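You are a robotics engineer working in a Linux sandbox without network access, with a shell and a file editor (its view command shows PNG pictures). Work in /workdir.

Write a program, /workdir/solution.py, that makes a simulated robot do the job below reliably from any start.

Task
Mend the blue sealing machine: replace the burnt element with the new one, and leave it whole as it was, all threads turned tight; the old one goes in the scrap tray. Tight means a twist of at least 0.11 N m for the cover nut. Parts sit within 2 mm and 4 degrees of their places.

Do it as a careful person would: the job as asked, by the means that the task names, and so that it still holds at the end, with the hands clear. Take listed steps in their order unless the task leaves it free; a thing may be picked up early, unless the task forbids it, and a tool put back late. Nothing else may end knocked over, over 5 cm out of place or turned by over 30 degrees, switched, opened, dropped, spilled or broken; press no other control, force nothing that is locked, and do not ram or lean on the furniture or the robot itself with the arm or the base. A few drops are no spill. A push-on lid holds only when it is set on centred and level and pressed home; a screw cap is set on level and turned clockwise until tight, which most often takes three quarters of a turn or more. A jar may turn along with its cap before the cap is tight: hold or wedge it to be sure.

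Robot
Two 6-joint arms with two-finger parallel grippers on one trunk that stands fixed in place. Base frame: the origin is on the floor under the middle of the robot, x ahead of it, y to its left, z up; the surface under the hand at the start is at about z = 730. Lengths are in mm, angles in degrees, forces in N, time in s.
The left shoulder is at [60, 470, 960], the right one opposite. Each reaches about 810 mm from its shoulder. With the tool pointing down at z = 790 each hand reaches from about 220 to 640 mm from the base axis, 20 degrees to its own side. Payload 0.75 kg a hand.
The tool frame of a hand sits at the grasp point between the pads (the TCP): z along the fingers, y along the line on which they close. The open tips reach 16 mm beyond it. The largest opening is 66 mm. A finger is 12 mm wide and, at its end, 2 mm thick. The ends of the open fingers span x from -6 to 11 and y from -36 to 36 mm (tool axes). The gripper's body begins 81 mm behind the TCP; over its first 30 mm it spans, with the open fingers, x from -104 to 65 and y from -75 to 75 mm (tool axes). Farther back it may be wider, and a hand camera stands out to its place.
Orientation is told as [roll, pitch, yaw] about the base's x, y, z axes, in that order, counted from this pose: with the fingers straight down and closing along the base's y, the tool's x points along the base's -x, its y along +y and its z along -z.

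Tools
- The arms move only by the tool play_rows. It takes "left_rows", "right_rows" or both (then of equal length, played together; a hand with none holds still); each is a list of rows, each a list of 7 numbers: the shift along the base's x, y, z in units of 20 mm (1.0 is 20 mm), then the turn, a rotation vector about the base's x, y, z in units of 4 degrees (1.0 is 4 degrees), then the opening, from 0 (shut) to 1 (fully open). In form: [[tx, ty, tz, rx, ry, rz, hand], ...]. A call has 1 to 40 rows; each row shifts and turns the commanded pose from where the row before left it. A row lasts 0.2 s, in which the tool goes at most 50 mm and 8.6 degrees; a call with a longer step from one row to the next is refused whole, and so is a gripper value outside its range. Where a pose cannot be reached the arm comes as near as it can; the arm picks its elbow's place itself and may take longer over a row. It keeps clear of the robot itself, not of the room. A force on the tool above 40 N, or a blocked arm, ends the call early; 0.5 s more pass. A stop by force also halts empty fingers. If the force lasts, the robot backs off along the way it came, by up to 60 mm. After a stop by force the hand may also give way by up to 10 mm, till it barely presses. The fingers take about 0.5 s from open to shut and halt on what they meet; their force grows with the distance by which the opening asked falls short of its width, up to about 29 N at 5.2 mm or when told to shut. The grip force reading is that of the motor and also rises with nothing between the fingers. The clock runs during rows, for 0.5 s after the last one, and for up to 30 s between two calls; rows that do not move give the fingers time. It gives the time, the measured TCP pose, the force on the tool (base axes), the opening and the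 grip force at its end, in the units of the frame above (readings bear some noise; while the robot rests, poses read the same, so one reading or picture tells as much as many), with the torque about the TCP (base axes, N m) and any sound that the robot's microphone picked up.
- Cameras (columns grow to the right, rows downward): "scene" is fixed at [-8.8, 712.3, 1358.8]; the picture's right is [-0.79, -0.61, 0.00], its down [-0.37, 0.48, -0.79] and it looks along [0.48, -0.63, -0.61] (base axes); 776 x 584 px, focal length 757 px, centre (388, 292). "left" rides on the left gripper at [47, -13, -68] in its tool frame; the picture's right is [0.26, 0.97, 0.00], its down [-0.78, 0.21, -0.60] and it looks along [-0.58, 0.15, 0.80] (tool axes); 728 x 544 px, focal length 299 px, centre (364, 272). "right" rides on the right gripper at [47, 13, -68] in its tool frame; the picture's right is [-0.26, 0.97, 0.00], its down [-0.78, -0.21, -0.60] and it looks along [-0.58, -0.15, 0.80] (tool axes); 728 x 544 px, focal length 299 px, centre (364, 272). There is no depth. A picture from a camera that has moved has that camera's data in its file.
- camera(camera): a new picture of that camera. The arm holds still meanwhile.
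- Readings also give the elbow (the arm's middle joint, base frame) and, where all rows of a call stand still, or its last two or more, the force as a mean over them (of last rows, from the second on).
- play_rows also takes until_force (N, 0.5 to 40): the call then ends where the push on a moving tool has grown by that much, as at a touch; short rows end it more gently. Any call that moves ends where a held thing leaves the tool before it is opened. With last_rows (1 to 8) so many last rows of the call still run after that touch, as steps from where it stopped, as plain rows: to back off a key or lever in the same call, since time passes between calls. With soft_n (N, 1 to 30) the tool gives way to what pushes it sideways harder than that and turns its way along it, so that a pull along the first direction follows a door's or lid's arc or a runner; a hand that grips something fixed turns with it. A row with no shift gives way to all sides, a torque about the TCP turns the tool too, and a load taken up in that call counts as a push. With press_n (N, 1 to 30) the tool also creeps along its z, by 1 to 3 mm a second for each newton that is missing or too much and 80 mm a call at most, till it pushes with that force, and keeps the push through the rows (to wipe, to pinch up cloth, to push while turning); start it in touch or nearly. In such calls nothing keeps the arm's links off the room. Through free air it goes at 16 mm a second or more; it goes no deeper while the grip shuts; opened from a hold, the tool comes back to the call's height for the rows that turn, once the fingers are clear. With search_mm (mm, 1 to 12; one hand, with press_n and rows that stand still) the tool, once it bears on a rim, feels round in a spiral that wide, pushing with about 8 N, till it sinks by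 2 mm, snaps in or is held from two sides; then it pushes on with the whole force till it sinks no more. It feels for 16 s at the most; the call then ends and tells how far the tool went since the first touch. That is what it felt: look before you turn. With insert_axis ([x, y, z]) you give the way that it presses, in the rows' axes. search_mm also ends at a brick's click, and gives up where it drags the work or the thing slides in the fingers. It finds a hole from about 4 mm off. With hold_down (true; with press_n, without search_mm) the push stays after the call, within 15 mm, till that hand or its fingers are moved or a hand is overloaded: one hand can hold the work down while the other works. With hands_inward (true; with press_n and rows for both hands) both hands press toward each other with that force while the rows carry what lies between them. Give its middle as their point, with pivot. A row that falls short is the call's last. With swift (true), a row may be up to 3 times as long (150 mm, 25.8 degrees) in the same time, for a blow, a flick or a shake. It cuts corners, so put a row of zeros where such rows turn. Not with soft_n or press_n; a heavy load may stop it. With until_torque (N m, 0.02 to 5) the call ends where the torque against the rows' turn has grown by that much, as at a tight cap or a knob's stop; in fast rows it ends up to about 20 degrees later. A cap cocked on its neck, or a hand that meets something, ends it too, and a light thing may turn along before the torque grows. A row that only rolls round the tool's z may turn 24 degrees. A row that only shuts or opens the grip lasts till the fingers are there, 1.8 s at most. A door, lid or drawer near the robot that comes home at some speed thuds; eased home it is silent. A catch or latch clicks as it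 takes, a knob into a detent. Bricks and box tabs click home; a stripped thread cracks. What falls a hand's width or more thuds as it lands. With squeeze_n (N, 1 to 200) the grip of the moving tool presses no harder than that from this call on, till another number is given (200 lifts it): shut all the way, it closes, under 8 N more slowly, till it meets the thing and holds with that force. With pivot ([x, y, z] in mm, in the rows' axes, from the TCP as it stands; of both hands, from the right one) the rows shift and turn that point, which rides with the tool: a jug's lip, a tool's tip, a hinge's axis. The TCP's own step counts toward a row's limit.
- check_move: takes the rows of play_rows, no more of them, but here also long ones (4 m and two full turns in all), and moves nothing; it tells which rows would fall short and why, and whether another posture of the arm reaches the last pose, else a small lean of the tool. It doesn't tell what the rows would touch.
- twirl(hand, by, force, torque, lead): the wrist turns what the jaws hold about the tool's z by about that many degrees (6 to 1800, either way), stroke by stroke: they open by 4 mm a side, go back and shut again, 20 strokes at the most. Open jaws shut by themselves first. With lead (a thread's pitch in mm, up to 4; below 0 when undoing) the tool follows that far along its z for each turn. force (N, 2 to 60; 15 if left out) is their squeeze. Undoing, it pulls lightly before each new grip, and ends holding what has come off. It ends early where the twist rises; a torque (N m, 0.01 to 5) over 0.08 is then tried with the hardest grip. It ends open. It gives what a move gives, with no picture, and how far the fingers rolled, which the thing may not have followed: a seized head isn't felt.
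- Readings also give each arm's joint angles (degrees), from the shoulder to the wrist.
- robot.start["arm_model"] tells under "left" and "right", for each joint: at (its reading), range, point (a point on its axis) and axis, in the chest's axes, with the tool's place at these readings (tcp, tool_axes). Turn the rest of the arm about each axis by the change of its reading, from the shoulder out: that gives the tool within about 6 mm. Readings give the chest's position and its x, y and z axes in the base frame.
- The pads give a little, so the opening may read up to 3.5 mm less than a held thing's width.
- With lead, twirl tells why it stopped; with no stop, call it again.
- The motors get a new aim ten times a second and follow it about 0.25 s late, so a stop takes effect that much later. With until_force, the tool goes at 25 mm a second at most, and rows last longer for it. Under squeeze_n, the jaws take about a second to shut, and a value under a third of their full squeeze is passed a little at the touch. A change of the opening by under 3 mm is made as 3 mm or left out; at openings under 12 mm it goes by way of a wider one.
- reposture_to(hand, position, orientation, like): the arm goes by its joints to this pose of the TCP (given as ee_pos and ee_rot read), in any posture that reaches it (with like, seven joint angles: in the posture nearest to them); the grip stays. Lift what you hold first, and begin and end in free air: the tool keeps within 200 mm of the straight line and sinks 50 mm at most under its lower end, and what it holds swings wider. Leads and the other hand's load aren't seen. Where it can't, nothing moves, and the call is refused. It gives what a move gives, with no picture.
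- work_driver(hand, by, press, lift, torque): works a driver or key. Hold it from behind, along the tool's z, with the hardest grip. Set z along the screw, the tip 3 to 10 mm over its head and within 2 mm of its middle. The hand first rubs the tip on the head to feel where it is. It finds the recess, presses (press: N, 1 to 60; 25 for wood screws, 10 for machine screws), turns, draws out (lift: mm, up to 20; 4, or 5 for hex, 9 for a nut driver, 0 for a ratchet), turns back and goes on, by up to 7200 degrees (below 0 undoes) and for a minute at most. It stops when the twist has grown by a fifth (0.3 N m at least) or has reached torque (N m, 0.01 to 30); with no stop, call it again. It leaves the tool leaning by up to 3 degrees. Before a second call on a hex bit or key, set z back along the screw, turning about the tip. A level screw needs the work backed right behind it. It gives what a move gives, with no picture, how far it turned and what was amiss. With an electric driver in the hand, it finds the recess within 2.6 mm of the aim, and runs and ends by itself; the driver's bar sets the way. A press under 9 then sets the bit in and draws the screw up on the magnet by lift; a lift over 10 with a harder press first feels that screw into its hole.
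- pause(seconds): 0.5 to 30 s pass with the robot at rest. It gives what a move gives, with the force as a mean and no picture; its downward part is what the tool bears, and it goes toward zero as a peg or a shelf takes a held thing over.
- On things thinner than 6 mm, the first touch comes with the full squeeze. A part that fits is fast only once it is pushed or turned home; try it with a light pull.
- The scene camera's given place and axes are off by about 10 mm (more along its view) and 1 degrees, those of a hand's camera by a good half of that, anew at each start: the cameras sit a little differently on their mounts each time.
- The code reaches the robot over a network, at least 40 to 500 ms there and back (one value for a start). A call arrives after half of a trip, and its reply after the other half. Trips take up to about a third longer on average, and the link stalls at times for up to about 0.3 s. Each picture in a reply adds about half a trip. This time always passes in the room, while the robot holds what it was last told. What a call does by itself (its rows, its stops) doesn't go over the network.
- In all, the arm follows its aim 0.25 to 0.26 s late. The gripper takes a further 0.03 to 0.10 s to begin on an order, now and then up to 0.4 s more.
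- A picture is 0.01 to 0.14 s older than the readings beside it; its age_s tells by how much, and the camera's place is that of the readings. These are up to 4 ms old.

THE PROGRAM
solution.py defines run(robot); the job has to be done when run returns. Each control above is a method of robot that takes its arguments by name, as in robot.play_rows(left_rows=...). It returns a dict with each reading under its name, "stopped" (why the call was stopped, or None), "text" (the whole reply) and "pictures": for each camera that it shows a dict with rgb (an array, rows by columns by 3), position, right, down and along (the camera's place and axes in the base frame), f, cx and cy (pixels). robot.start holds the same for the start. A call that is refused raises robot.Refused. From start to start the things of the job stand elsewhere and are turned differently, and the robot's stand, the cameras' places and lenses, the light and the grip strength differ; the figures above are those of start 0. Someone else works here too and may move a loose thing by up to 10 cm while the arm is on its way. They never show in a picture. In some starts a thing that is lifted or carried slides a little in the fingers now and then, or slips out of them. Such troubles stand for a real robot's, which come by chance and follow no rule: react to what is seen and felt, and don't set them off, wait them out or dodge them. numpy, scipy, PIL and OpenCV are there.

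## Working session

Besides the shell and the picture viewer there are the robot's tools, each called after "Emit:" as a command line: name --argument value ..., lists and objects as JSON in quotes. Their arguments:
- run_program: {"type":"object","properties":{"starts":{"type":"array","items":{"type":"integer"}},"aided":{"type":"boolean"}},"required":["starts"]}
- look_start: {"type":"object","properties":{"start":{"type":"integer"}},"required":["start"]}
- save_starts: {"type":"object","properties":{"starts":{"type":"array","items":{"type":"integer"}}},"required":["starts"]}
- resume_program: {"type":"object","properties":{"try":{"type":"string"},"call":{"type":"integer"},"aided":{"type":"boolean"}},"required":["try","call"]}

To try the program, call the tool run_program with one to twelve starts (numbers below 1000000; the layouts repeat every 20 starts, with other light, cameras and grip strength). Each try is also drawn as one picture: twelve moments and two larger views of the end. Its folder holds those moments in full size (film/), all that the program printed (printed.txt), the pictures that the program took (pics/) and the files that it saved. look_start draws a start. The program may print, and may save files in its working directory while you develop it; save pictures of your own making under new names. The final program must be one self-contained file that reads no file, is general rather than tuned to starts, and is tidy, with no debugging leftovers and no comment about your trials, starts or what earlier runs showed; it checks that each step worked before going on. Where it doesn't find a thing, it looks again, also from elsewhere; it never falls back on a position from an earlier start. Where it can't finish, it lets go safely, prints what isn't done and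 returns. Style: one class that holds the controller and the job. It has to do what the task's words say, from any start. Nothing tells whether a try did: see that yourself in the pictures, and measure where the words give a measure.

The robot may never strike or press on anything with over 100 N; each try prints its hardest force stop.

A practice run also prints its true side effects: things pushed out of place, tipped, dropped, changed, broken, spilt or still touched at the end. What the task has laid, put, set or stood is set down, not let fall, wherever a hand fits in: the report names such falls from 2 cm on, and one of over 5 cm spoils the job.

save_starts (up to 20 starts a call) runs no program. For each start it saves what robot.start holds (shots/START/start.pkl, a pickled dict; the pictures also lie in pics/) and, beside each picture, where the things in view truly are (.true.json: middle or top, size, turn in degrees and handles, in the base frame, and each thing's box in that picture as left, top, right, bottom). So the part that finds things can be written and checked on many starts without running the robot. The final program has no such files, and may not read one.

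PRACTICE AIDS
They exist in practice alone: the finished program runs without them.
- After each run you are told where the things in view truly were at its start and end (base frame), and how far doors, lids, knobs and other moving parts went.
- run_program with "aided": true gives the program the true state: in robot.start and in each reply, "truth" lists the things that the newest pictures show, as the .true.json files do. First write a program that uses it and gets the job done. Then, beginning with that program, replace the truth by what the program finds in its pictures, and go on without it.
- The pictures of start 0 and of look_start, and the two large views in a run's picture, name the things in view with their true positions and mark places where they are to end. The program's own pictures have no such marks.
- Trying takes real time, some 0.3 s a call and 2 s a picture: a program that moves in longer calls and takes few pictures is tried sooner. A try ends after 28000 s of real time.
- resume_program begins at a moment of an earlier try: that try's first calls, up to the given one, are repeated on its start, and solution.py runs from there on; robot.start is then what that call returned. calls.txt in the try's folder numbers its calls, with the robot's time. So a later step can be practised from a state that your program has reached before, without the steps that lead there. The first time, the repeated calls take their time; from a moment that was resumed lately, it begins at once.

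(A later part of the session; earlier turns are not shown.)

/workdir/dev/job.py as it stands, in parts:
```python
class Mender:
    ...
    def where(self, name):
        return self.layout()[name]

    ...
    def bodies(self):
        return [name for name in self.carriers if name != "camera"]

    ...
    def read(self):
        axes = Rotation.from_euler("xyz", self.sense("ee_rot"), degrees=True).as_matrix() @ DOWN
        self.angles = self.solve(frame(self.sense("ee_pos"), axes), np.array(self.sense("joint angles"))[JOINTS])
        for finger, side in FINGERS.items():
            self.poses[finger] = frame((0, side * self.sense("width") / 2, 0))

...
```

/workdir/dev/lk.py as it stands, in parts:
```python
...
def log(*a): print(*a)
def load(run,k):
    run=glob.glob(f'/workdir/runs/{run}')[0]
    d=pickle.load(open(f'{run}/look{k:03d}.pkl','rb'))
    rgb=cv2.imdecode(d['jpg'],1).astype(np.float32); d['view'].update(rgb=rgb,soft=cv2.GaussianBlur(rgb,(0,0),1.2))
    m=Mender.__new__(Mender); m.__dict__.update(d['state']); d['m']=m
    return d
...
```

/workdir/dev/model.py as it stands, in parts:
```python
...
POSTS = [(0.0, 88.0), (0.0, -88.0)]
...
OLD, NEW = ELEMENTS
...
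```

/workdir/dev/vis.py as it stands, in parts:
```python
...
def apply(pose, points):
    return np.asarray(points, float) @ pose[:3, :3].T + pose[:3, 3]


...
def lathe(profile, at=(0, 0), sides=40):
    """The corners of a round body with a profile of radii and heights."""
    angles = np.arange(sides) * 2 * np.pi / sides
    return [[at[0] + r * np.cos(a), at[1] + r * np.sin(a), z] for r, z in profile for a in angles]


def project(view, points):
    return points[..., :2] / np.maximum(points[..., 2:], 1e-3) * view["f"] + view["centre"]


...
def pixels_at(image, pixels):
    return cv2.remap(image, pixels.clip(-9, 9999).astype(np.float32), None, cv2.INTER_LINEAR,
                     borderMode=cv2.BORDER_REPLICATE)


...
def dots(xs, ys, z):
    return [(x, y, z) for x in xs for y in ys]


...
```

Emit:
run_program --starts '[400,401,402,403,404,405,406,407,408,409,410,411]'

```text
start 400: the program ran to its end; ended at 1483 s after 699 calls; force stops 0; side effects: none; picture: runs/068_start400/film.png
truly, at the start (base frame, mm): new element middle [265.0, 300.0, 756.0], turned -90.0 degrees; non-stick cover middle [380.0, 190.0, 803.0], turned -90.0 degrees; terminal cap middle [380.0, 278.0, 815.0], turned -90.0 degrees; terminal cap middle [380.0, 102.0, 815.0], turned -90.0 degrees; cover nut middle [352.0, 232.0, 807.0], turned -90.0 degrees; cover nut middle [408.0, 148.0, 807.0], turned -90.0 degrees; burnt element middle [380.0, 190.0, 805.0], turned -90.0 degrees; scrap tray top [260.0, 20.0, 744.0], turned -90.0 degrees; blue sealing machine middle [376.0, 190.0, 794.0], turned -90.0 degrees; kitchen scale tare button middle [464.0, 795.0, 779.0], slid to -0.0 (shut 0.0, open 2.0); sealer repair work board middle [305.0,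 170.0, 742.0], turned -90.0 degrees; sealing machine arm middle [380.0, -62.0, 843.0], turned to 178.0 degrees (shut 0.0, open 178.0)
truly, at the end (base frame, mm): new element middle [378.0, 193.0, 805.0], turned -89.0 degrees; non-stick cover middle [378.0, 192.0, 803.0], turned -89.0 degrees; terminal cap middle [377.0, 281.0, 815.0], turned -91.0 degrees; terminal cap middle [379.0, 105.0, 815.0], turned -89.0 degrees; cover nut middle [349.0, 234.0, 807.0], turned 100.0 degrees; cover nut middle [406.0, 151.0, 807.0], turned 95.0 degrees; burnt element middle [261.0, 19.0, 746.0], turned -90.0 degrees; scrap tray top [259.0, 20.0, 744.0], turned -90.0 degrees; blue sealing machine middle [373.0, 193.0, 794.0], turned -89.0 degrees; sealer repair work board middle [305.0, 170.0, 742.0], turned -90.0 degrees; sealing machine arm middle [380.0, -60.0, 843.0], turned to 178.0 degrees (shut 0.0, open 178.0); scrap tray middle [259.0, 20.0, 751.0], turned -90.0 degrees; sealer repair leaflet middle [647.0, 193.0, 863.0], turned -79.0 degrees
truly, parts that move: kitchen scale tare button slides from 0 (shut) to 2 (open) mm: -0 at the start, -0 to -0 on the way, -0 at the end; sealing machine arm turns from 0 (shut) to 178 (open) degrees: 178 at the start, 178 to 178 on the way, 178 at the end
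The sealer is mended.

start 401: the program ran to its end; ended at 1421 s after 720 calls; force stops 0; side effects: none; picture: runs/068_start401/film.png
truly, at the start (base frame, mm): new element middle [265.0, 350.0, 756.0], turned -90.0 degrees; non-stick cover middle [380.0, 240.0, 803.0], turned -90.0 degrees; terminal cap middle [380.0, 328.0, 815.0], turned -90.0 degrees; terminal cap middle [380.0, 152.0, 815.0], turned -90.0 degrees; cover nut middle [352.0, 282.0, 807.0], turned -90.0 degrees; cover nut middle [408.0, 198.0, 807.0], turned -90.0 degrees; burnt element middle [380.0, 240.0, 805.0], turned -90.0 degrees; scrap tray top [260.0, 70.0, 744.0], turned -90.0 degrees; sealing machine arm middle [380.0, -13.0, 843.0], turned to 178.0 degrees (shut 0.0, open 178.0); scrap tray middle [260.0, 70.0, 751.0], turned -90.0 degrees; blue sealing machine middle [376.0, 240.0, 794.0], turned -90.0 degrees; sealer repair work board middle [305.0, 220.0, 742.0], turned -90.0 degrees; sealer repair leaflet middle [629.0, 285.0, 863.0], turned -96.0 degrees
truly, at the end (base frame, mm): new element middle [379.0, 240.0, 805.0], turned -90.0 degrees; non-stick cover middle [380.0, 240.0, 803.0], turned -90.0 degrees; terminal cap middle [379.0, 328.0, 815.0], turned -89.0 degrees; terminal cap middle [379.0, 152.0, 815.0], turned -90.0 degrees; cover nut middle [351.0, 282.0, 807.0], turned 111.0 degrees; cover nut middle [407.0, 198.0, 807.0], turned 91.0 degrees; burnt element middle [262.0, 67.0, 746.0], turned -90.0 degrees; scrap tray top [260.0, 70.0, 744.0], turned -90.0 degrees; blue sealing machine middle [374.0, 240.0, 794.0], turned -90.0 degrees; sealer repair work board middle [305.0, 220.0, 742.0], turned -90.0 degrees; sealing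 machine arm middle [380.0, -12.0, 843.0], turned to 178.0 degrees (shut 0.0, open 178.0); scrap tray middle [260.0, 70.0, 751.0], turned -90.0 degrees; sealer repair leaflet middle [629.0, 285.0, 863.0], turned -96.0 degrees
truly, parts that move: sealing machine arm turns from 0 (shut) to 178 (open) degrees: 178 at the start, 178 to 178 on the way, 178 at the end; kitchen scale tare button slides from 0 (shut) to 2 (open) mm: -0 at the start, -0 to -0 on the way, -0 at the end
The sealer is mended.

start 402: the program ran to its end; ended at 1388 s after 719 calls; force stops 0; side effects: none; picture: runs/068_start402/film.png
truly, at the start (base frame, mm): new element middle [265.0, 300.0, 756.0], turned -90.0 degrees; non-stick cover middle [380.0, 190.0, 803.0], turned -90.0 degrees; terminal cap middle [380.0, 278.0, 815.0], turned -90.0 degrees; terminal cap middle [380.0, 102.0, 815.0], turned -90.0 degrees; cover nut middle [352.0, 232.0, 807.0], turned -90.0 degrees; cover nut middle [408.0, 148.0, 807.0], turned -90.0 degrees; burnt element middle [380.0, 190.0, 805.0], turned -90.0 degrees; scrap tray top [260.0, 20.0, 744.0], turned -90.0 degrees; sealing machine arm middle [380.0, -63.0, 843.0], turned to 178.0 degrees (shut 0.0, open 178.0); scrap tray middle [260.0, 20.0, 751.0], turned -90.0 degrees; blue sealing machine middle [376.0, 190.0, 794.0], turned -90.0 degrees; sealer repair work board middle [305.0, 170.0, 742.0], turned -90.0 degrees; sealer repair leaflet middle [630.0, 110.0, 863.0], turned -87.0 degrees
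truly, at the end (base frame, mm): new element middle [378.0, 193.0, 805.0], turned -89.0 degrees; non-stick cover middle [378.0, 193.0, 803.0], turned -89.0 degrees; terminal cap middle [377.0, 280.0, 815.0], turned -89.0 degrees; terminal cap middle [379.0, 104.0, 815.0], turned -90.0 degrees; cover nut middle [349.0, 234.0, 807.0], turned 118.0 degrees; cover nut middle [406.0, 151.0, 807.0], turned 135.0 degrees; burnt element middle [262.0, 19.0, 746.0], turned -89.0 degrees; scrap tray top [260.0, 20.0, 744.0], turned -90.0 degrees; blue sealing machine middle [373.0, 192.0, 794.0], turned -89.0 degrees; sealer repair work board middle [305.0, 170.0, 742.0], turned -90.0 degrees; sealing machine arm middle [381.0, -60.0, 843.0], turned to 178.0 degrees (shut 0.0, open 178.0); scrap tray middle [260.0, 20.0, 751.0], turned -90.0 degrees; sealer repair leaflet middle [630.0, 110.0, 863.0], turned -87.0 degrees
truly, parts that move: sealing machine arm turns from 0 (shut) to 178 (open) degrees: 178 at the start, 178 to 178 on the way, 178 at the end; kitchen scale tare button slides from 0 (shut) to 2 (open) mm: -0 at the start, -0 to -0 on the way, -0 at the end
The sealer is mended.

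start 403: the program ran to its end; ended at 1283 s after 714 calls; force stops 0; side effects: none; picture: runs/068_start403/film.png
truly, at the start (base frame, mm): non-stick cover middle [380.0, 190.0, 803.0], turned -90.0 degrees; terminal cap middle [380.0, 278.0, 815.0], turned -90.0 degrees; terminal cap middle [380.0, 102.0, 815.0], turned -90.0 degrees; cover nut middle [352.0, 232.0, 807.0], turned -90.0 degrees; cover nut middle [408.0, 148.0, 807.0], turned -90.0 degrees; burnt element middle [380.0, 190.0, 805.0], turned -90.0 degrees; blue sealing machine middle [376.0, 190.0, 794.0], turned -90.0 degrees; sealer repair leaflet middle [643.0, 235.0, 863.0], turned -84.0 degrees; sealer repair work board middle [305.0, 170.0, 742.0], turned -90.0 degrees; kitchen scale tare button middle [464.0, 795.0, 779.0], slid to -0.0 (shut 0.0, open 2.0)
truly, at the end (base frame, mm): new element middle [379.0, 192.0, 805.0], turned -90.0 degrees; non-stick cover middle [379.0, 193.0, 803.0], turned -90.0 degrees; terminal cap middle [378.0, 280.0, 815.0], turned -89.0 degrees; terminal cap middle [379.0, 104.0, 815.0], turned -89.0 degrees; cover nut middle [350.0, 234.0, 807.0], turned 115.0 degrees; cover nut middle [407.0, 150.0, 807.0], turned 101.0 degrees; blue sealing machine middle [374.0, 192.0, 794.0], turned -90.0 degrees; sealer repair work board middle [305.0, 170.0, 742.0], turned -90.0 degrees; sealing machine arm middle [380.0, -61.0, 843.0], turned to 178.0 degrees (shut 0.0, open 178.0); scrap tray middle [261.0, 20.0, 751.0], turned -90.0 degrees; sealer repair leaflet middle [643.0, 235.0, 863.0], turned -84.0 degrees
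truly, parts that move: kitchen scale tare button slides from 0 (shut) to 2 (open) mm: -0 at the start, -0 to -0 on the way, -0 at the end; sealing machine arm turns from 0 (shut) to 178 (open) degrees: 178 at the start, 178 to 178 on the way, 178 at the end
The sealer is mended.

start 404: the program ran to its end; ended at 1468 s after 774 calls; force stops 0; side effects: none; picture: runs/068_start404/film.png
truly, at the start (base frame, mm): new element middle [265.0, 250.0, 756.0], turned -90.0 degrees; non-stick cover middle [380.0, 140.0, 803.0], turned -90.0 degrees; terminal cap middle [380.0, 228.0, 815.0], turned -90.0 degrees; terminal cap middle [380.0, 52.0, 815.0], turned -90.0 degrees; cover nut middle [352.0, 182.0, 807.0], turned -90.0 degrees; cover nut middle [408.0, 98.0, 807.0], turned -90.0 degrees; burnt element middle [380.0, 140.0, 805.0], turned -90.0 degrees; scrap tray top [260.0, -30.0, 744.0], turned -90.0 degrees; sealing machine arm middle [380.0, -113.0, 843.0], turned to 178.0 degrees (shut 0.0, open 178.0); scrap tray middle [260.0, -30.0, 751.0], turned -90.0 degrees; blue sealing machine middle [376.0, 140.0, 794.0], turned -90.0 degrees; sealer repair work board middle [305.0, 120.0, 742.0], turned -90.0 degrees; sealer repair leaflet middle [615.0, 116.0, 863.0], turned -92.0 degrees; kitchen scale tare button middle [464.0, 745.0, 779.0], slid to -0.0 (shut 0.0, open 2.0)
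truly, at the end (base frame, mm): new element middle [378.0, 142.0, 805.0], turned -90.0 degrees; non-stick cover middle [378.0, 143.0, 803.0], turned -90.0 degrees; terminal cap middle [378.0, 230.0, 815.0], turned -89.0 degrees; terminal cap middle [379.0, 54.0, 815.0], turned -90.0 degrees; cover nut middle [351.0, 184.0, 807.0], turned 100.0 degrees; cover nut middle [407.0, 100.0, 807.0], turned -111.0 degrees; burnt element middle [262.0, -30.0, 746.0], turned -89.0 degrees; blue sealing machine middle [374.0, 142.0, 794.0], turned -90.0 degrees; sealer repair work board middle [305.0, 120.0, 742.0], turned -90.0 degrees; sealing machine arm middle [379.0, -111.0, 843.0], turned to 178.0 degrees (shut 0.0, open 178.0); sealer repair leaflet middle [615.0, 116.0, 863.0], turned -92.0 degrees; scrap tray middle [261.0, -30.0, 751.0], turned -90.0 degrees
truly, parts that move: sealing machine arm turns from 0 (shut) to 178 (open) degrees: 178 at the start, 178 to 178 on the way, 178 at the end; kitchen scale tare button slides from 0 (shut) to 2 (open) mm: -0 at the start, -0 to -0 on the way, -0 at the end
mishap t=375 call 198 park nut 2 something is in the way
The sealer is mended.

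start 405: the program ran to its end; ended at 1410 s after 752 calls; force stops 0; side effects: none; picture: runs/068_start405/film.png
truly, at the start (base frame, mm): new element middle [265.0, 300.0, 756.0], turned -90.0 degrees; non-stick cover middle [380.0, 190.0, 803.0], turned -90.0 degrees; terminal cap middle [380.0, 278.0, 815.0], turned -90.0 degrees; terminal cap middle [380.0, 102.0, 815.0], turned -90.0 degrees; cover nut middle [352.0, 232.0, 807.0], turned -90.0 degrees; cover nut middle [408.0, 148.0, 807.0], turned -90.0 degrees; burnt element middle [380.0, 190.0, 805.0], turned -90.0 degrees; scrap tray top [260.0, 20.0, 744.0], turned -90.0 degrees; sealing machine arm middle [380.0, -62.0, 843.0], turned to 178.0 degrees (shut 0.0, open 178.0); scrap tray middle [260.0, 20.0, 751.0], turned -90.0 degrees; blue sealing machine middle [376.0, 190.0, 794.0], turned -90.0 degrees; sealer repair work board middle [305.0, 170.0, 742.0], turned -90.0 degrees; sealer repair leaflet middle [636.0, 186.0, 863.0], turned -82.0 degrees
truly, at the end (base frame, mm): new element middle [378.0, 193.0, 805.0], turned -90.0 degrees; non-stick cover middle [379.0, 193.0, 803.0], turned -90.0 degrees; terminal cap middle [378.0, 281.0, 815.0], turned -87.0 degrees; terminal cap middle [379.0, 105.0, 815.0], turned -85.0 degrees; cover nut middle [350.0, 234.0, 807.0], turned 66.0 degrees; cover nut middle [407.0, 151.0, 807.0], turned 90.0 degrees; burnt element middle [261.0, 18.0, 746.0], turned -90.0 degrees; scrap tray top [260.0, 20.0, 744.0], turned -90.0 degrees; blue sealing machine middle [374.0, 193.0, 794.0], turned -90.0 degrees; sealer repair work board middle [305.0, 170.0, 742.0], turned -90.0 degrees; sealing machine arm middle [380.0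, -60.0, 843.0], turned to 178.0 degrees (shut 0.0, open 178.0); scrap tray middle [260.0, 20.0, 751.0], turned -90.0 degrees; sealer repair leaflet middle [636.0, 186.0, 863.0], turned -82.0 degrees
truly, parts that move: sealing machine arm turns from 0 (shut) to 178 (open) degrees: 178 at the start, 178 to 178 on the way, 178 at the end; kitchen scale tare button slides from 0 (shut) to 2 (open) mm: -0 at the start, -0 to -0 on the way, -0 at the end
mishap t=686 call 370 fit new element a move was stopped in row 12 (left hand): the held thing left the tool; the commanded pose
The sealer is mended.

start 406: the program ran to its end; ended at 1403 s after 711 calls; force stops 0; side effects: none; picture: runs/068_start406/film.png
truly, at the start (base frame, mm): new element middle [265.0, 300.0, 756.0], turned -90.0 degrees; non-stick cover middle [380.0, 190.0, 803.0], turned -90.0 degrees; terminal cap middle [380.0, 278.0, 815.0], turned -90.0 degrees; terminal cap middle [380.0, 102.0, 815.0], turned -90.0 degrees; cover nut middle [352.0, 232.0, 807.0], turned -90.0 degrees; cover nut middle [408.0, 148.0, 807.0], turned -90.0 degrees; burnt element middle [380.0, 190.0, 805.0], turned -90.0 degrees; scrap tray top [260.0, 20.0, 744.0], turned -90.0 degrees; sealing machine arm middle [380.0, -63.0, 843.0], turned to 178.0 degrees (shut 0.0, open 178.0); scrap tray middle [260.0, 20.0, 751.0], turned -90.0 degrees; blue sealing machine middle [376.0, 190.0, 794.0], turned -90.0 degrees; sealer repair work board middle [305.0, 170.0, 742.0], turned -90.0 degrees; sealer repair leaflet middle [625.0, 255.0, 863.0], turned -91.0 degrees
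truly, at the end (base frame, mm): new element middle [379.0, 192.0, 805.0], turned -90.0 degrees; non-stick cover middle [379.0, 192.0, 803.0], turned -90.0 degrees; terminal cap middle [378.0, 279.0, 815.0], turned -90.0 degrees; terminal cap middle [379.0, 103.0, 815.0], turned -91.0 degrees; cover nut middle [350.0, 233.0, 807.0], turned 116.0 degrees; cover nut middle [407.0, 149.0, 807.0], turned 98.0 degrees; burnt element middle [262.0, 20.0, 746.0], turned -89.0 degrees; scrap tray top [260.0, 20.0, 744.0], turned -90.0 degrees; blue sealing machine middle [374.0, 191.0, 794.0], turned -90.0 degrees; sealer repair work board middle [305.0, 170.0, 742.0], turned -90.0 degrees; sealing machine arm middle [380.0, -61.0, 843.0], turned to 178.0 degrees (shut 0.0, open 178.0); scrap tray middle [260.0, 20.0, 751.0], turned -90.0 degrees; sealer repair leaflet middle [625.0, 255.0, 863.0], turned -91.0 degrees
truly, parts that move: sealing machine arm turns from 0 (shut) to 178 (open) degrees: 178 at the start, 178 to 178 on the way, 178 at the end; kitchen scale tare button slides from 0 (shut) to 2 (open) mm: -0 at the start, -0 to -0 on the way, -0 at the end
The sealer is mended.

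start 407: the program ran to its end; ended at 1442 s after 765 calls; force stops 0; side effects: none; picture: runs/068_start407/film.png
truly, at the start (base frame, mm): new element middle [315.0, -50.0, 756.0], turned -90.0 degrees; non-stick cover middle [430.0, -160.0, 803.0], turned -90.0 degrees; terminal cap middle [430.0, -72.0, 815.0], turned -90.0 degrees; terminal cap middle [430.0, -248.0, 815.0], turned -90.0 degrees; cover nut middle [402.0, -118.0, 807.0], turned -90.0 degrees; cover nut middle [458.0, -202.0, 807.0], turned -90.0 degrees; burnt element middle [430.0, -160.0, 805.0], turned -90.0 degrees; scrap tray top [310.0, -330.0, 744.0], turned -90.0 degrees; sealing machine arm middle [430.0, -412.0, 843.0], turned to 178.0 degrees (shut 0.0, open 178.0); blue sealing machine middle [426.0, -160.0, 794.0], turned -90.0 degrees; scrap tray middle [310.0, -330.0, 751.0], turned -90.0 degrees; sealer repair work board middle [355.0, -180.0, 742.0], turned -90.0 degrees; sealer repair leaflet middle [673.0, -128.0, 863.0], turned -95.0 degrees
truly, at the end (base frame, mm): new element middle [428.0, -160.0, 805.0], turned -89.0 degrees; non-stick cover middle [428.0, -161.0, 803.0], turned -90.0 degrees; terminal cap middle [426.0, -73.0, 815.0], turned -90.0 degrees; terminal cap middle [429.0, -249.0, 815.0], turned -89.0 degrees; cover nut middle [399.0, -119.0, 807.0], turned 74.0 degrees; cover nut middle [456.0, -202.0, 807.0], turned 88.0 degrees; burnt element middle [310.0, -332.0, 746.0], turned -90.0 degrees; scrap tray top [312.0, -330.0, 744.0], turned -90.0 degrees; blue sealing machine middle [423.0, -161.0, 794.0], turned -89.0 degrees; sealer repair work board middle [355.0, -180.0, 742.0], turned -90.0 degrees; sealing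 machine arm middle [431.0, -413.0, 843.0], turned to 178.0 degrees (shut 0.0, open 178.0); scrap tray middle [312.0, -330.0, 751.0], turned -90.0 degrees; sealer repair leaflet middle [673.0, -128.0, 863.0], turned -95.0 degrees; kitchen scale middle [600.0, 500.0, 769.0], turned -90.0 degrees
truly, parts that move: sealing machine arm turns from 0 (shut) to 178 (open) degrees: 178 at the start, 178 to 178 on the way, 178 at the end; kitchen scale tare button slides from 0 (shut) to 2 (open) mm: -0 at the start, -0 to -0 on the way, -0 at the end
The sealer is mended.

start 408: the program ran to its end; ended at 1544 s after 757 calls; force stops 0; side effects: none; picture: runs/068_start408/film.png
truly, at the start (base frame, mm): new element middle [315.0, -50.0, 756.0], turned -90.0 degrees; non-stick cover middle [430.0, -160.0, 803.0], turned -90.0 degrees; terminal cap middle [430.0, -72.0, 815.0], turned -90.0 degrees; terminal cap middle [430.0, -248.0, 815.0], turned -90.0 degrees; cover nut middle [402.0, -118.0, 807.0], turned -90.0 degrees; cover nut middle [458.0, -202.0, 807.0], turned -90.0 degrees; burnt element middle [430.0, -160.0, 805.0], turned -90.0 degrees; scrap tray top [310.0, -330.0, 744.0], turned -90.0 degrees; sealing machine arm middle [430.0, -413.0, 843.0], turned to 178.0 degrees (shut 0.0, open 178.0); scrap tray middle [310.0, -330.0, 751.0], turned -90.0 degrees; blue sealing machine middle [425.0, -160.0, 794.0], turned -90.0 degrees; sealer repair work board middle [355.0, -180.0, 742.0], turned -90.0 degrees
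truly, at the end (base frame, mm): new element middle [426.0, -162.0, 805.0], turned -87.0 degrees; non-stick cover middle [426.0, -161.0, 803.0], turned -87.0 degrees; terminal cap middle [421.0, -74.0, 815.0], turned -88.0 degrees; terminal cap middle [429.0, -250.0, 815.0], turned -88.0 degrees; cover nut middle [395.0, -121.0, 807.0], turned 119.0 degrees; cover nut middle [455.0, -202.0, 807.0], turned 103.0 degrees; burnt element middle [312.0, -328.0, 746.0], turned -90.0 degrees; scrap tray top [310.0, -330.0, 744.0], turned -90.0 degrees; blue sealing machine middle [421.0, -162.0, 794.0], turned -87.0 degrees; sealer repair work board middle [355.0, -180.0, 742.0], turned -90.0 degrees; sealing machine arm middle [436.0, -414.0, 843.0], turned to 178.0 degrees (shut 0.0, open 178.0); scrap tray middle [310.0, -330.0, 751.0], turned -90.0 degrees; sealer repair leaflet middle [691.0, -181.0, 863.0], turned -99.0 degrees; marker pen middle [510.0, 630.0, 769.0], turned -172.0 degrees; kitchen scale middle [600.0, 500.0, 769.0], turned -90.0 degrees
truly, parts that move: sealing machine arm turns from 0 (shut) to 178 (open) degrees: 178 at the start, 178 to 178 on the way, 178 at the end; kitchen scale tare button slides from 0 (shut) to 2 (open) mm: -0 at the start, -0 to -0 on the way, -0 at the end
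The sealer is mended.

start 409: the program ran to its end; ended at 1648 s after 718 calls; force stops 0; side effects: none; picture: runs/068_start409/film.png
truly, at the start (base frame, mm): new element middle [265.0, 300.0, 756.0], turned -90.0 degrees; non-stick cover middle [380.0, 190.0, 803.0], turned -90.0 degrees; terminal cap middle [380.0, 278.0, 815.0], turned -90.0 degrees; terminal cap middle [380.0, 102.0, 815.0], turned -90.0 degrees; cover nut middle [352.0, 232.0, 807.0], turned -90.0 degrees; cover nut middle [408.0, 148.0, 807.0], turned -90.0 degrees; burnt element middle [380.0, 190.0, 805.0], turned -90.0 degrees; scrap tray top [260.0, 20.0, 744.0], turned -90.0 degrees; sealing machine arm middle [380.0, -63.0, 843.0], turned to 178.0 degrees (shut 0.0, open 178.0); scrap tray middle [260.0, 20.0, 751.0], turned -90.0 degrees; blue sealing machine middle [376.0, 190.0, 794.0], turned -90.0 degrees; sealer repair work board middle [305.0, 170.0, 742.0], turned -90.0 degrees; sealer repair leaflet middle [613.0, 214.0, 863.0], turned -92.0 degrees
truly, at the end (base frame, mm): new element middle [378.0, 193.0, 805.0], turned -90.0 degrees; non-stick cover middle [379.0, 194.0, 803.0], turned -89.0 degrees; terminal cap middle [377.0, 281.0, 815.0], turned -116.0 degrees; terminal cap middle [379.0, 105.0, 815.0], turned -68.0 degrees; cover nut middle [350.0, 235.0, 807.0], turned 116.0 degrees; cover nut middle [407.0, 151.0, 807.0], turned 98.0 degrees; burnt element middle [263.0, 17.0, 746.0], turned -90.0 degrees; scrap tray top [260.0, 20.0, 744.0], turned -90.0 degrees; blue sealing machine middle [374.0, 193.0, 794.0], turned -89.0 degrees; sealer repair work board middle [305.0, 170.0, 742.0], turned -90.0 degrees; sealing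 machine arm middle [381.0, -60.0, 843.0], turned to 178.0 degrees (shut 0.0, open 178.0); sealer repair leaflet middle [613.0, 214.0, 863.0], turned -92.0 degrees; scrap tray middle [260.0, 20.0, 751.0], turned -90.0 degrees
truly, parts that move: sealing machine arm turns from 0 (shut) to 178 (open) degrees: 178 at the start, 178 to 178 on the way, 178 at the end; kitchen scale tare button slides from 0 (shut) to 2 (open) mm: -0 at the start, -0 to -0 on the way, -0 at the end
The sealer is mended.

start 410: the program ran to its end; ended at 1438 s after 763 calls; force stops 0; side effects: none; picture: runs/068_start410/film.png
truly, at the start (base frame, mm): new element middle [315.0, -50.0, 756.0], turned -90.0 degrees; non-stick cover middle [430.0, -160.0, 803.0], turned -90.0 degrees; terminal cap middle [430.0, -72.0, 815.0], turned -90.0 degrees; terminal cap middle [430.0, -248.0, 815.0], turned -90.0 degrees; cover nut middle [402.0, -118.0, 807.0], turned -90.0 degrees; cover nut middle [458.0, -202.0, 807.0], turned -90.0 degrees; burnt element middle [430.0, -160.0, 805.0], turned -90.0 degrees; scrap tray top [310.0, -330.0, 744.0], turned -90.0 degrees; sealing machine arm middle [430.0, -412.0, 843.0], turned to 178.0 degrees (shut 0.0, open 178.0); blue sealing machine middle [426.0, -160.0, 794.0], turned -90.0 degrees; sealer repair work board middle [355.0, -180.0, 742.0], turned -90.0 degrees; scrap tray middle [310.0, -330.0, 751.0], turned -90.0 degrees; sealer repair leaflet middle [695.0, -189.0, 863.0], turned -98.0 degrees
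truly, at the end (base frame, mm): new element middle [428.0, -161.0, 805.0], turned -89.0 degrees; non-stick cover middle [428.0, -162.0, 803.0], turned -89.0 degrees; terminal cap middle [427.0, -73.0, 815.0], turned -88.0 degrees; terminal cap middle [430.0, -249.0, 815.0], turned -48.0 degrees; cover nut middle [400.0, -120.0, 807.0], turned 114.0 degrees; cover nut middle [457.0, -203.0, 807.0], turned 111.0 degrees; burnt element middle [311.0, -328.0, 746.0], turned -90.0 degrees; scrap tray top [310.0, -330.0, 744.0], turned -90.0 degrees; blue sealing machine middle [424.0, -161.0, 794.0], turned -89.0 degrees; sealer repair work board middle [355.0, -180.0, 742.0], turned -90.0 degrees; sealing machine arm middle [432.0, -414.0, 843.0], turned to 178.0 degrees (shut 0.0, open 178.0); scrap tray middle [310.0, -330.0, 751.0], turned -90.0 degrees; sealer repair leaflet middle [695.0, -189.0, 863.0], turned -98.0 degrees; kitchen scale tare button middle [514.0, 445.0, 779.0], slid to -0.0 (shut 0.0, open 2.0); marker pen middle [510.0, 630.0, 769.0], turned -172.0 degrees; kitchen scale middle [600.0, 500.0, 769.0], turned -90.0 degrees
truly, parts that move: sealing machine arm turns from 0 (shut) to 178 (open) degrees: 178 at the start, 178 to 178 on the way, 178 at the end; kitchen scale tare button slides from 0 (shut) to 2 (open) mm: -0 at the start, -0 to -0 on the way, -0 at the end
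mishap t=812 call 441 fit cap 2 the cap 2 is not where it was
The sealer is mended.

start 411: the program ran to its end; ended at 1602 s after 741 calls; force stops 0; side effects: none; picture: runs/068_start411/film.png
truly, at the start (base frame, mm): new element middle [265.0, 300.0, 756.0], turned -90.0 degrees; non-stick cover middle [380.0, 190.0, 803.0], turned -90.0 degrees; terminal cap middle [380.0, 278.0, 815.0], turned -90.0 degrees; terminal cap middle [380.0, 102.0, 815.0], turned -90.0 degrees; cover nut middle [352.0, 232.0, 807.0], turned -90.0 degrees; cover nut middle [408.0, 148.0, 807.0], turned -90.0 degrees; burnt element middle [380.0, 190.0, 805.0], turned -90.0 degrees; scrap tray top [260.0, 20.0, 744.0], turned -90.0 degrees; blue sealing machine middle [376.0, 190.0, 794.0], turned -90.0 degrees; sealer repair work board middle [305.0, 170.0, 742.0], turned -90.0 degrees; sealer repair leaflet middle [629.0, 224.0, 863.0], turned -86.0 degrees
truly, at the end (base frame, mm): new element middle [378.0, 193.0, 805.0], turned -90.0 degrees; non-stick cover middle [379.0, 193.0, 803.0], turned -90.0 degrees; terminal cap middle [378.0, 280.0, 815.0], turned -90.0 degrees; terminal cap middle [379.0, 104.0, 815.0], turned -90.0 degrees; cover nut middle [350.0, 234.0, 807.0], turned 92.0 degrees; cover nut middle [406.0, 150.0, 807.0], turned 122.0 degrees; burnt element middle [260.0, 19.0, 746.0], turned -90.0 degrees; scrap tray top [260.0, 20.0, 744.0], turned -90.0 degrees; blue sealing machine middle [374.0, 192.0, 794.0], turned -90.0 degrees; sealer repair work board middle [305.0, 170.0, 742.0], turned -90.0 degrees; sealing machine arm middle [379.0, -60.0, 843.0], turned to 178.0 degrees (shut 0.0, open 178.0); scrap tray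 middle [260.0, 20.0, 751.0], turned -90.0 degrees; sealer repair leaflet middle [629.0, 224.0, 863.0], turned -86.0 degrees
truly, parts that move: sealing machine arm turns from 0 (shut) to 178 (open) degrees: 178 at the start, 178 to 178 on the way, 178 at the end; kitchen scale tare button slides from 0 (shut) to 2 (open) mm: -0 at the start, -0 to -0 on the way, -0 at the end
mishap t=538 call 259 park cover a move was stopped in row 20 (left hand): the held thing left the tool; the commanded pose
mishap t=792 call 375 fit cap 1 the cap 1 is not where it was
The sealer is mended.
```

```bash
cd /workdir; python3 dev/summ.py 068 | cut -c1-260; awk '/checkpoint park_nut1/,/checkpoint park_nut2/' runs/068_start404/log.txt | grep -B14 -A22 MISHAP | cut -c1-210
```

```text
start400 pnut1:103/u/8r0.8>6.6 pnut2:118/u/9r-0.1>5.7 pcov:23 pcap1:26 pcap2:26 sold:29 fnew:30 fcap1:25 fcap2:25 fcov:26 tnut1:116/wwTss/7r6.4>1.6 tnut2:117/wwTss/7r5.9>0.4 isea:7
start401 pnut1:114/u/8r0.7>6.5 pnut2:107/u/8r-0.0>6.2 pcov:23 pcap1:26 pcap2:27 sold:31 fnew:33 fcap1:26 fcap2:23 fcov:28 tnut1:122/wwTss/7r6.2>0.9 tnut2:125/wwTss/7r6.0>0.3 isea:7
start402 pnut1:101/u/8r0.4>6.3 pnut2:111/u/8r-0.0>6.2 pcov:24 pcap1:25 pcap2:26 sold:32 fnew:31 fcap1:24 fcap2:28 fcov:26 tnut1:127/wwTss/7r6.3>1.1 tnut2:129/wwTss/7r5.8>0.3 isea:7
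start403 pnut1:103/u/8r0.6>6.6 pnut2:115/u/8r0.0>6.1 pcov:23 pcap1:26 pcap2:26 sold:31 fnew:30 fcap1:24 fcap2:24 fcov:25 tnut1:117/wwTss/7r6.5>1.5 tnut2:135/wwTss/7r5.9>0.4 isea:7
start404 pnut1:113/u/8r0.4>6.5 !something is in the way pnut2:148/u/10r0.0>5.8 pcov:24 pcap1:27 pcap2:27 sold:31 fnew:29 fcap1:23 fcap2:25 fcov:24 tnut1:126/wwTss/7r6.1>1.2 tnut2:142/wwTss/7r5.8>0.4 isea:7
start405 pnut1:101/u/8r0.6>6.6 pnut2:123/u/9r-0.2>5.4 pcov:24 pcap1:25 pcap2:26 sold:30 STOP(the held thing left th) !a move was stopped in row 12 fnew:55/F23 fcap1:24 fcap2:26 fcov:28 tnut1:133/wwwTss/7r6.6>1.7 tnut2:122/wwTss/7r6.1>0.6 isea:7
start406 pnut1:103/u/8r0.8>6.7 pnut2:111/u/8r-0.0>6.3 pcov:23 pcap1:26 pcap2:28 sold:30 fnew:32 fcap1:25 fcap2:24 fcov:26 tnut1:121/wwTss/7r6.4>1.2 tnut2:127/wwTss/7r5.9>0.4 isea:7
start407 pnut1:111/u/8r0.5>6.6 pnut2:115/u/8r0.1>7.1 pcov:26 pcap1:24 pcap2:28 sold:30/F26 fnew:33 fcap1:25 fcap2:27 fcov:30 tnut1:141/wwTss/7r6.4>1.4 tnut2:140/wwTss/7r6.4>1.2 isea:7
start408 pnut1:117/u/8r0.1>6.4 pnut2:118/u/8r-0.1>6.2 pcov:24/F25 pcap1:26 pcap2:26 sold:30 fnew:32 fcap1:28 fcap2:24 fcov:31 tnut1:138/wwTss/7r6.2>0.1 tnut2:128/wwTss/7r5.8>0.1 isea:7
start409 pnut1:100/u/8r0.1>6.5 pnut2:114/u/8r-0.1>6.1 pcov:25 pcap1:27 pcap2:25 sold:31 fnew:32 fcap1:26 fcap2:25 fcov:27 tnut1:118/wwTss/7r6.2>1.1 tnut2:133/wwTss/7r5.6>0.1 isea:7
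start410 pnut1:139/u/8r0.5>6.4 pnut2:108/u/8r0.0>5.9 pcov:26 pcap1:25 pcap2:25 sold:31 fnew:31 fcap1:25 !the cap 2 is not where it wa fcap2:36 fcov:31 tnut1:132/wwTss/7r6.5>1.2 tnut2:119/wwTss/7r6.0>0.2 isea:7
start411 pnut1:102/u/8r0.2>6.3 pnut2:113/u/9r-0.1>5.4 STOP(thud | stopped in row ) thud | stopped !a move was stopped in row 20 pcov:22 pcap1:24 pcap2:26 sold:29 fnew:28 !the cap 1 is not where it wa fcap1:64 fcap2:26 fcov:28 tnut1:112/wwTss/7r6.2>1.2 tnut2:13
      . [186] t=353.9 p=[ 27.49 -43.01  89.28] yaw=144.3 tilt=[-0.2  -0.28] F=[0.4, -0.7, 1.1] M=[0.13, 0.03, -0.13] w=30.0 g=0.1 lag=[-0.21  0.7   0.65 -0.08 -0.49  0.48]
      . [187] t=355.1 p=[ 27.89 -41.71  87.28] yaw=144.0 tilt=[ 0.13 -0.14] F=[6.7, -7.6, -2.8] M=[0.04, 0.08, 0.12] w=30.0 g=0.0 lag=[ 0.05 -0.27  0.56 -0.21 -0.13 -0.21]
      . [188] t=357.0 p=[ 27.48 -42.11  86.78] yaw=143.6 tilt=[ 0.27 -0.11] F=[5.2, -5.7, 0.8] M=[0.11, 0.02, -0.04] w=21.5 g=8.3 lag=[-0.06 -0.27  0.44 -0.07  0.05  0.02]
      . [189] t=358.3 p=[ 27.49 -42.11  86.79] yaw=143.6 tilt=[ 0.22 -0.19] F=[-3.0, 1.2, -0.7] M=[-0.1, -0.07, 0.1] w=21.5 g=8.0 lag=[-0.13  0.62  0.32 -0.35  0.04  0.08]
      . [190] t=362.5 p=[ 27.89 -42.11  87.58] yaw=117.3 tilt=[-0.1  -0.16] F=[4.1, -4.0, 2.7] M=[0.02, 0.18, -0.1] w=21.5 g=7.7 lag=[-0.01  0.47  0.76 -0.59 -0.5   0.6 ]
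      . [191] t=363.8 p=[ 27.79 -42.11  87.68] yaw=117.3 tilt=[-0.1  -0.16] F=[0.0, 1.7, 0.4] M=[0.01, -0.13, 0.03] w=21.5 g=8.7 lag=[-0.01  0.02 -0.02 -0.   -0.   -0.01]
      . [192] t=365.1 p=[ 27.49 -42.21  88.37] yaw=117.4 tilt=[-0.32 -0.17] F=[-4.5, 4.7, -1.9] M=[-0.02, -0.09, 0.0] w=30.5 g=0.0 lag=[ 0.03  0.01  0.14 -0.19 -0.3   0.  ]
      . [193] t=367.4 p=[ 28.06 -44.71  95.23] yaw=0.1 tilt=[-1.22  0.28] F=[-8.3, 7.7, 0.2] M=[-0.13, -0.03, 0.09] w=30.5 g=0.1 lag=[ 0.01 -0.51  2.54 -0.57 -3.2   0.16]
look 40 [194] board:0.97/357[ 0.23 -0.01 -0.05] sealer:0.97/357[ 0.12  0.22 -0.07] cover:1.00/138[ 0.03 -0.01  0.01] nut 2:0.97/74[-0.19  0.92]
   rise 2.85 [] []
      . [195] t=370.8 p=[ 26.5  -47.75  93.72] yaw=144.5 tilt=[ 0.23 -0.38] F=[-0.8, -0.9, 0.6] M=[0.14, 0.05, 0.1] w=30.5 g=0.0 lag=[-0.58  0.17  0.98  0.16 -0.79 -0.75]
      . [196] t=372.1 p=[ 26.42 -47.26  93.57] yaw=143.5 tilt=[ 1.11 -1.21] F=[4.7, -8.8, 9.4] M=[0.11, -0.02, 0.06] w=30.0 g=0.0 lag=[-1.08  1.36  1.27 -0.35  0.11 -0.69]
      . [197] t=373.3 p=[ 25.91 -46.55  93.44] yaw=143.5 tilt=[ 0.51 -0.68] F=[-5.1, 0.2, 9.2] M=[-0.09, -0.27, -0.09] w=29.8 g=0.0 lag=[-0.88  1.39  0.53 -0.46  0.14  0.26]
      . [198] t=374.6 p=[ 25.92 -46.45  93.34] yaw=143.5 tilt=[ 0.51 -0.68] F=[-1.1, -6.4, 14.9] M=[0.04, -0.14, -0.11] w=29.5 g=0.1 lag=[-0.87  1.39  1.2  -0.56  0.2   0.41]
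== MISHAP park ('nut 2',) RuntimeError('something is in the way') move <- settle <- straddle <- stroke <- unscrew <- park <- wrapped
   truth 
== checkpoint mishap1 198 374.6
      . [199] t=376.0 p=[ 25.32 -45.75  93.73] yaw=143.7 tilt=[ 0.06 -0.63] F=[-4.5, -0.8, 7.1] M=[-0.07, -0.23, -0.03] w=30.0 g=0.1 lag=[ 0.12 -0.02  0.12 -0.31 -0.44  0.04]
      . [200] t=378.7 p=[ 27.33 -30.25 125.9 ] yaw=144.9 tilt=[-1.43  1.29] F=[0.6, -0.6, -3.8] M=[-0.06, -0.08, -0.05] w=30.5 g=0.1 lag=[ 1.35 -1.62 -2.47 -0.05  0.46  0.31]
      . [201] t=380.2 p=[ 27.8  -30.47 146.53] yaw=144.8 tilt=[-1.35  1.23] F=[1.3, -0.9, -3.7] M=[-0.1, -0.04, -0.06] w=30.5 g=0.0 lag=[ 1.35 -1.56 -2.27 -0.04  0.3   0.33]
      . [203] t=391.8 p=[ 12.97   2.27 149.5 ] yaw=0.4 tilt=[-0.7  -0.03] F=[8.4, -8.5, -1.0] M=[0.02, 0.1, -0.08] w=66.0 g=0.0 lag=[ 0.65 -0.99  1.01 -0.35 -1.24  0.91]
look 41 [204] board:0.98/367[-0.08 -0.06  0.02] sealer:0.98/367[ 0.06  0.31 -0.03] cover:1.00/118[ 0.01 -0.18  0.02]
      . [205] t=396.7 p=[ 31.07 -41.41 102.73] yaw=0.5 tilt=[0.04 0.13] F=[1.2, -0.6, 2.9] M=[0.06, 0.04, -0.05] w=30.0 g=0.0 lag=[ 0.59  0.24  1.03 -0.17 -0.65  0.12]
      . [206] t=398.0 p=[ 30.77 -41.11 102.12] yaw=0.5 tilt=[-0.06  0.13] F=[2.3, -1.3, 2.4] M=[0.06, 0.03, -0.05] w=30.0 g=0.0 lag=[ 0.45  0.23  0.44 -0.25 -0.27 -0.2 ]
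look 42 [207] board:0.95/368[ 0.31 -0.   -0.04] sealer:0.95/368[-0.18 -0.28  0.09] cover:1.00/139[ 0.03  0.15 -0.02] nut 2:0.95/73[-0.18 -0.21]
   rise 2.64 [] []
      . [208] t=401.4 p=[ 31.27 -39.07  97.83] yaw=144.8 tilt=[0.12 0.52] F=[2.5, -1.3, 1.1] M=[0.03, 0.07, 0.16] w=30.0 g=0.0 lag=[ 0.42  0.02  0.02  0.31  0.27 -0.88]
      . [209] t=402.6 p=[ 25.67 -40.38  93.61] yaw=143.8 tilt=[-0.47  0.33] F=[8.9, -9.6, -2.6] M=[0.13, 0.03, 0.1] w=30.0 g=0.0 lag=[ 0.45 -1.3   0.34  0.19  0.13 -0.67]
      . [210] t=403.9 p=[ 26.36 -39.49  97.92] yaw=143.8 tilt=[-0.17  0.61] F=[0.2, -0.2, -4.2] M=[-0.07, -0.08, -0.06] w=30.0 g=0.1 lag=[ 0.39 -0.91 -0.2   0.13 -0.18  0.02]
      . [211] t=405.2 p=[ 28.37 -43.48  89.04] yaw=144.0 tilt=[ 0.36 -0.22] F=[1.9, -0.6, 2.6] M=[0.12, 0.03, -0.12] w=30.0 g=0.1 lag=[ 0.06  0.43  0.91  0.43 -0.16 -0.18]
      . [212] t=406.5 p=[ 27.17 -42.18  87.82] yaw=144.1 tilt=[ 0.02 -0.  ] F=[2.5, -2.6, 0.7] M=[-0.07, -0.11, 0.08] w=30.0 g=0.1 lag=[-0.09 -0.09  0.75  0.45 -0.21 -1.04]
      . [213] t=408.6 p=[ 26.28 -41.07  86.41] yaw=143.5 tilt=[-0.22  0.17] F=[0.6, -2.3, 0.9] M=[-0.07, 0.0, 0.04] w=21.0 g=8.3 lag=[-0.05 -0.14  0.34  0.38 -0.25  0.04]
      . [214] t=409.9 p=[ 26.28 -41.08  86.31] yaw=143.3 tilt=[-0.08  0.2 ] F=[-0.8, -1.7, 5.6] M=[-0.16, -0.06, 0.01] w=21.0 g=7.9 lag=[-0.17  0.64  0.24 -0.05  0.09  0.1 ]
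      . [215] t=414.1 p=[ 27.09 -40.58  86.74] yaw=116.6 tilt=[ 0.31 -0.1 ] F=[2.9, -2.7, 4.3] M=[-0.1, -0.1, -0.12] w=21.2 g=8.8 lag=[-0.09  0.96 -0.27  0.01  0.76  0.85]
      . [216] t=415.4 p=[ 27.09 -40.58  86.64] yaw=116.6 tilt=[ 0.36 -0.19] F=[2.7, -2.4, -0.2] M=[-0.1, -0.06, 0.07] w=21.2 g=9.0 lag=[ 0.01  0.06 -0.12 -0.03  0.17  0.02]
      . [217] t=416.9 p=[ 26.99 -40.08  86.63] yaw=116.6 tilt=[0.35 0.03] F=[2.8, -3.6, 0.0] M=[-0.07, -0.03, 0.03] w=30.2 g=0.1 lag=[-0.02  0.02 -0.07  0.13 -0.03 -0.07]
      . [218] t=419.1 p=[ 24.39 -39.3   85.03] yaw=-0.5 tilt=[ 0.1  -0.11] F=[5.3, -6.2, -1.5] M=[0.04, 0.01, 0.08] w=30.2 g=0.1 lag=[-0.06  0.27 -0.87 -0.2   0.39  0.25]
```

```bash
cd /workdir; for f in runs/0[3-6]*/log.txt; do grep -h "MISHAP" $f | grep -E "left the tool|slipped" | sed -E 's/== MISHAP ([a-z_]+) \(([^)]*)\).*/\1 \2/' | sed "s|^|$(basename $(dirname $f)) |"; done | sort -k1,1 | awk '{print}' | column -c 200; grep -E "^(look|spot)" runs/068_start405/log.txt | grep "new element" | tail -12 | cut -c1-170
```

```text
spot 94 [377] new element in board of 4 0.85 [-77.85 155.66  -0.38] yaw -8.6 tilt 0.4
spot 95 [379] new element in board of 2 0.88 [-78.   155.41   1.3 ] yaw -8.6 tilt 0.0
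spot 96 [379] new element in board of 2 0.88 [-78.   155.41   1.33] yaw -8.6 tilt 0.0
spot 97 [379] new element in board of 4 0.88 [-78.   155.61   1.43] yaw -8.6 tilt 0.4
look 98 [379] board:0.89/330[-0.12  0.12 -0.08] sealer:0.90/77[-0.21  0.35 -0.15] new element:0.88/252[ 0.01 -0.02  0.79  0.  ]
look 99 [381] board:0.91/300[-0.19 -0.01  0.02] sealer:0.98/43[-0.46  0.12 -0.4 ] new element:0.90/256[-0.05 -0.1   0.2   0.  ]
look 100 [384] board:0.92/295[-0.15 -0.02  0.02] sealer:0.98/38[ 0.08 -0.18 -0.01] new element:0.91/256[-0.05 -0.12 -0.15  0.  ]
look 101 [386] board:0.97/183[-0.49 -0.06 -0.  ] sealer:0.00/0[0. 0. 0.] new element:0.97/183[ 0.22  0.07 -0.34 -0.07]
look 102 [390] board:0.95/184[-0.48  0.01 -0.01] sealer:0.00/0[0. 0. 0.] new element:0.95/184[ 0.1  -0.09 -0.33  0.01]
look 103 [393] board:0.89/171[-0.43  0.01 -0.01] sealer:0.00/0[0. 0. 0.] new element:0.89/171[-0.02 -0.   -0.3  -0.01]
look 104 [397] board:0.96/137[-0.16  0.27  0.27] sealer:0.96/137[-0.3   1.06 -0.06] new element:0.87/130[-0.1  -0.    0.54  0.61 -0.01 -0.32]
look 105 [411] board:0.96/581[-0.1  -0.02  0.01] sealer:0.96/581[ 0.21 -0.24  0.03] new element:1.00/290[-0.26  0.02  0.75  0.04 -0.28]bash: column: command not found
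```

```bash
cd /workdir; for f in runs/0[3-6]*/log.txt; do grep -h "MISHAP" $f | grep -E "left the tool|slipped" | sed -E 's/== MISHAP ([a-z_]+) \(([^)]*)\).*/\1 \2/' | sed "s|^|$(basename $(dirname $f)) |"; done | tr '\n' ';'; echo; python3 dev/lk.py 3 0.7 068_start405:98,102,105
```

```text
030_start8 == MISHAP ('fit', 'cover') RuntimeError('a move was stopped: stopped in row 32 (right hand): the held thing left the tool; the commanded pose is now the measured one') move <- travel <- insert <- fit <- attempt;031_start24 == MISHAP ('park', 'cover') RuntimeError('a move was stopped: stopped in row 26 (left hand): the held thing left the tool; the commanded pose is now the measured one') move <- travel <- put <- park <- attempt;041_start55 park 'cover',;042_start107 park 'cover',;042_start64 fit 'cover',;046_start108 park 'cover',;046_start128 fit 'cover',;046_start69 fit 'cover',;053_start66 park 'cover',;056_start204 recover ;056_start205 fit 'cover',;056_start208 park 'cover',;063_start301 park 'cover',;063_start302 fit 'new element',;068_start405 fit 'new element',;068_start411 park 'cover',;
```

View /tmp/a.png

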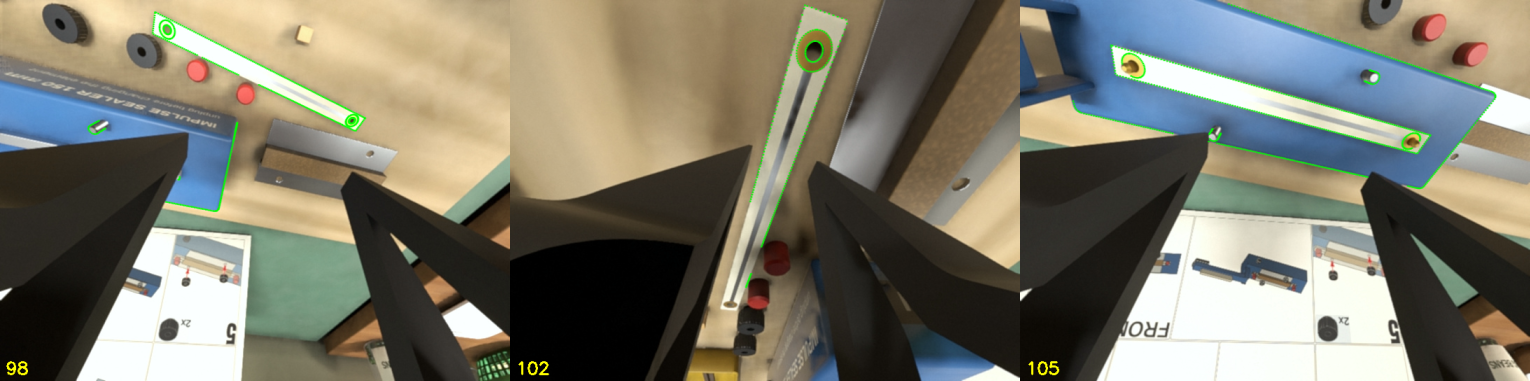

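```bash
cd /workdir; cat > /tmp/t54.py <<'EOF'
exec(open('/workdir/dev/lk.py').read().split("if __name__")[0])
import re
res=[]
for run in sorted(glob.glob('/workdir/runs/06[358]_*')+glob.glob('/workdir/runs/067_*')+glob.glob('/workdir/runs/056_*')+glob.glob('/workdir/runs/046_*')+glob.glob('/workdir/runs/041_*')):
    for l in open(run+'/log.txt'):
        if l.startswith('look') and 'new element' in l:
            d=load(run.split('/')[-1],int(l.split()[1])); M=d['m']
            if M.carriers[NEW]!='board' or M.where('tool')[2,3]<120: continue
            pose=dict(zip(M.bodies(),d['placed']))[NEW]; view=d['view']
            spots = [dots((-5, 5), (-95, -81, 81, 95), 4), *(lathe([(4.5, 4)], post, 12) for post in POSTS)]
            colours = [pixels_at(view["soft"], project(view, apply(pose, points))[None])[0] + 15 for points in spots]
            plain, *eyelets = (np.median(rgb[:, 1] / rgb[:, 2]) for rgb in colours)
            res.append((round(max(eyelets)/plain,2),run[-12:],l.split()[1],int(np.median(colours[0])-15)))
res.sort()
print(len(res)); print([r for r in res if r[0]<1.05][::4]); print([r for r in res if 1.05<=r[0]<1.36]); print(sorted(res,key=lambda r:-r[3])[:10])
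EOF
python3 /tmp/t54.py | sed 's/np.float32//g'
```

```text
199
[((1.0), '063_start302', '90', 161), ((1.0), '065_start302', '92', 171), ((1.0), '067_start319', '121', 122), ((1.0), '067_start319', '161', 170), ((1.01), '065_start302', '109', 179), ((1.01), '065_start302', '143', 184), ((1.01), '067_start319', '162', 158), ((1.02), '063_start302', '113', 189), ((1.02), '063_start302', '135', 183), ((1.03), '063_start302', '145', 183)]
[((1.12), '065_start302', '97', 182), ((1.14), '065_start302', '130', 201), ((1.14), '065_start302', '166', 192), ((1.14), '067_start319', '157', 148), ((1.15), '065_start302', '117', 202), ((1.15), '065_start302', '155', 180), ((1.15), '067_start319', '146', 138), ((1.16), '067_start319', '168', 148), ((1.35), '/041_start57', '86', 210)]
[((1.46), '068_start405', '98', 251), ((1.41), '068_start405', '84', 244), ((1.41), '068_start405', '85', 243), ((1.55), '056_start201', '18', 238), ((1.38), '/041_start57', '21', 237), ((1.6), '/046_start72', '18', 237), ((1.44), '068_start405', '99', 236), ((1.45), '068_start405', '100', 236), ((1.61), '056_start202', '18', 232), ((1.55), '056_start201', '84', 231)]
```

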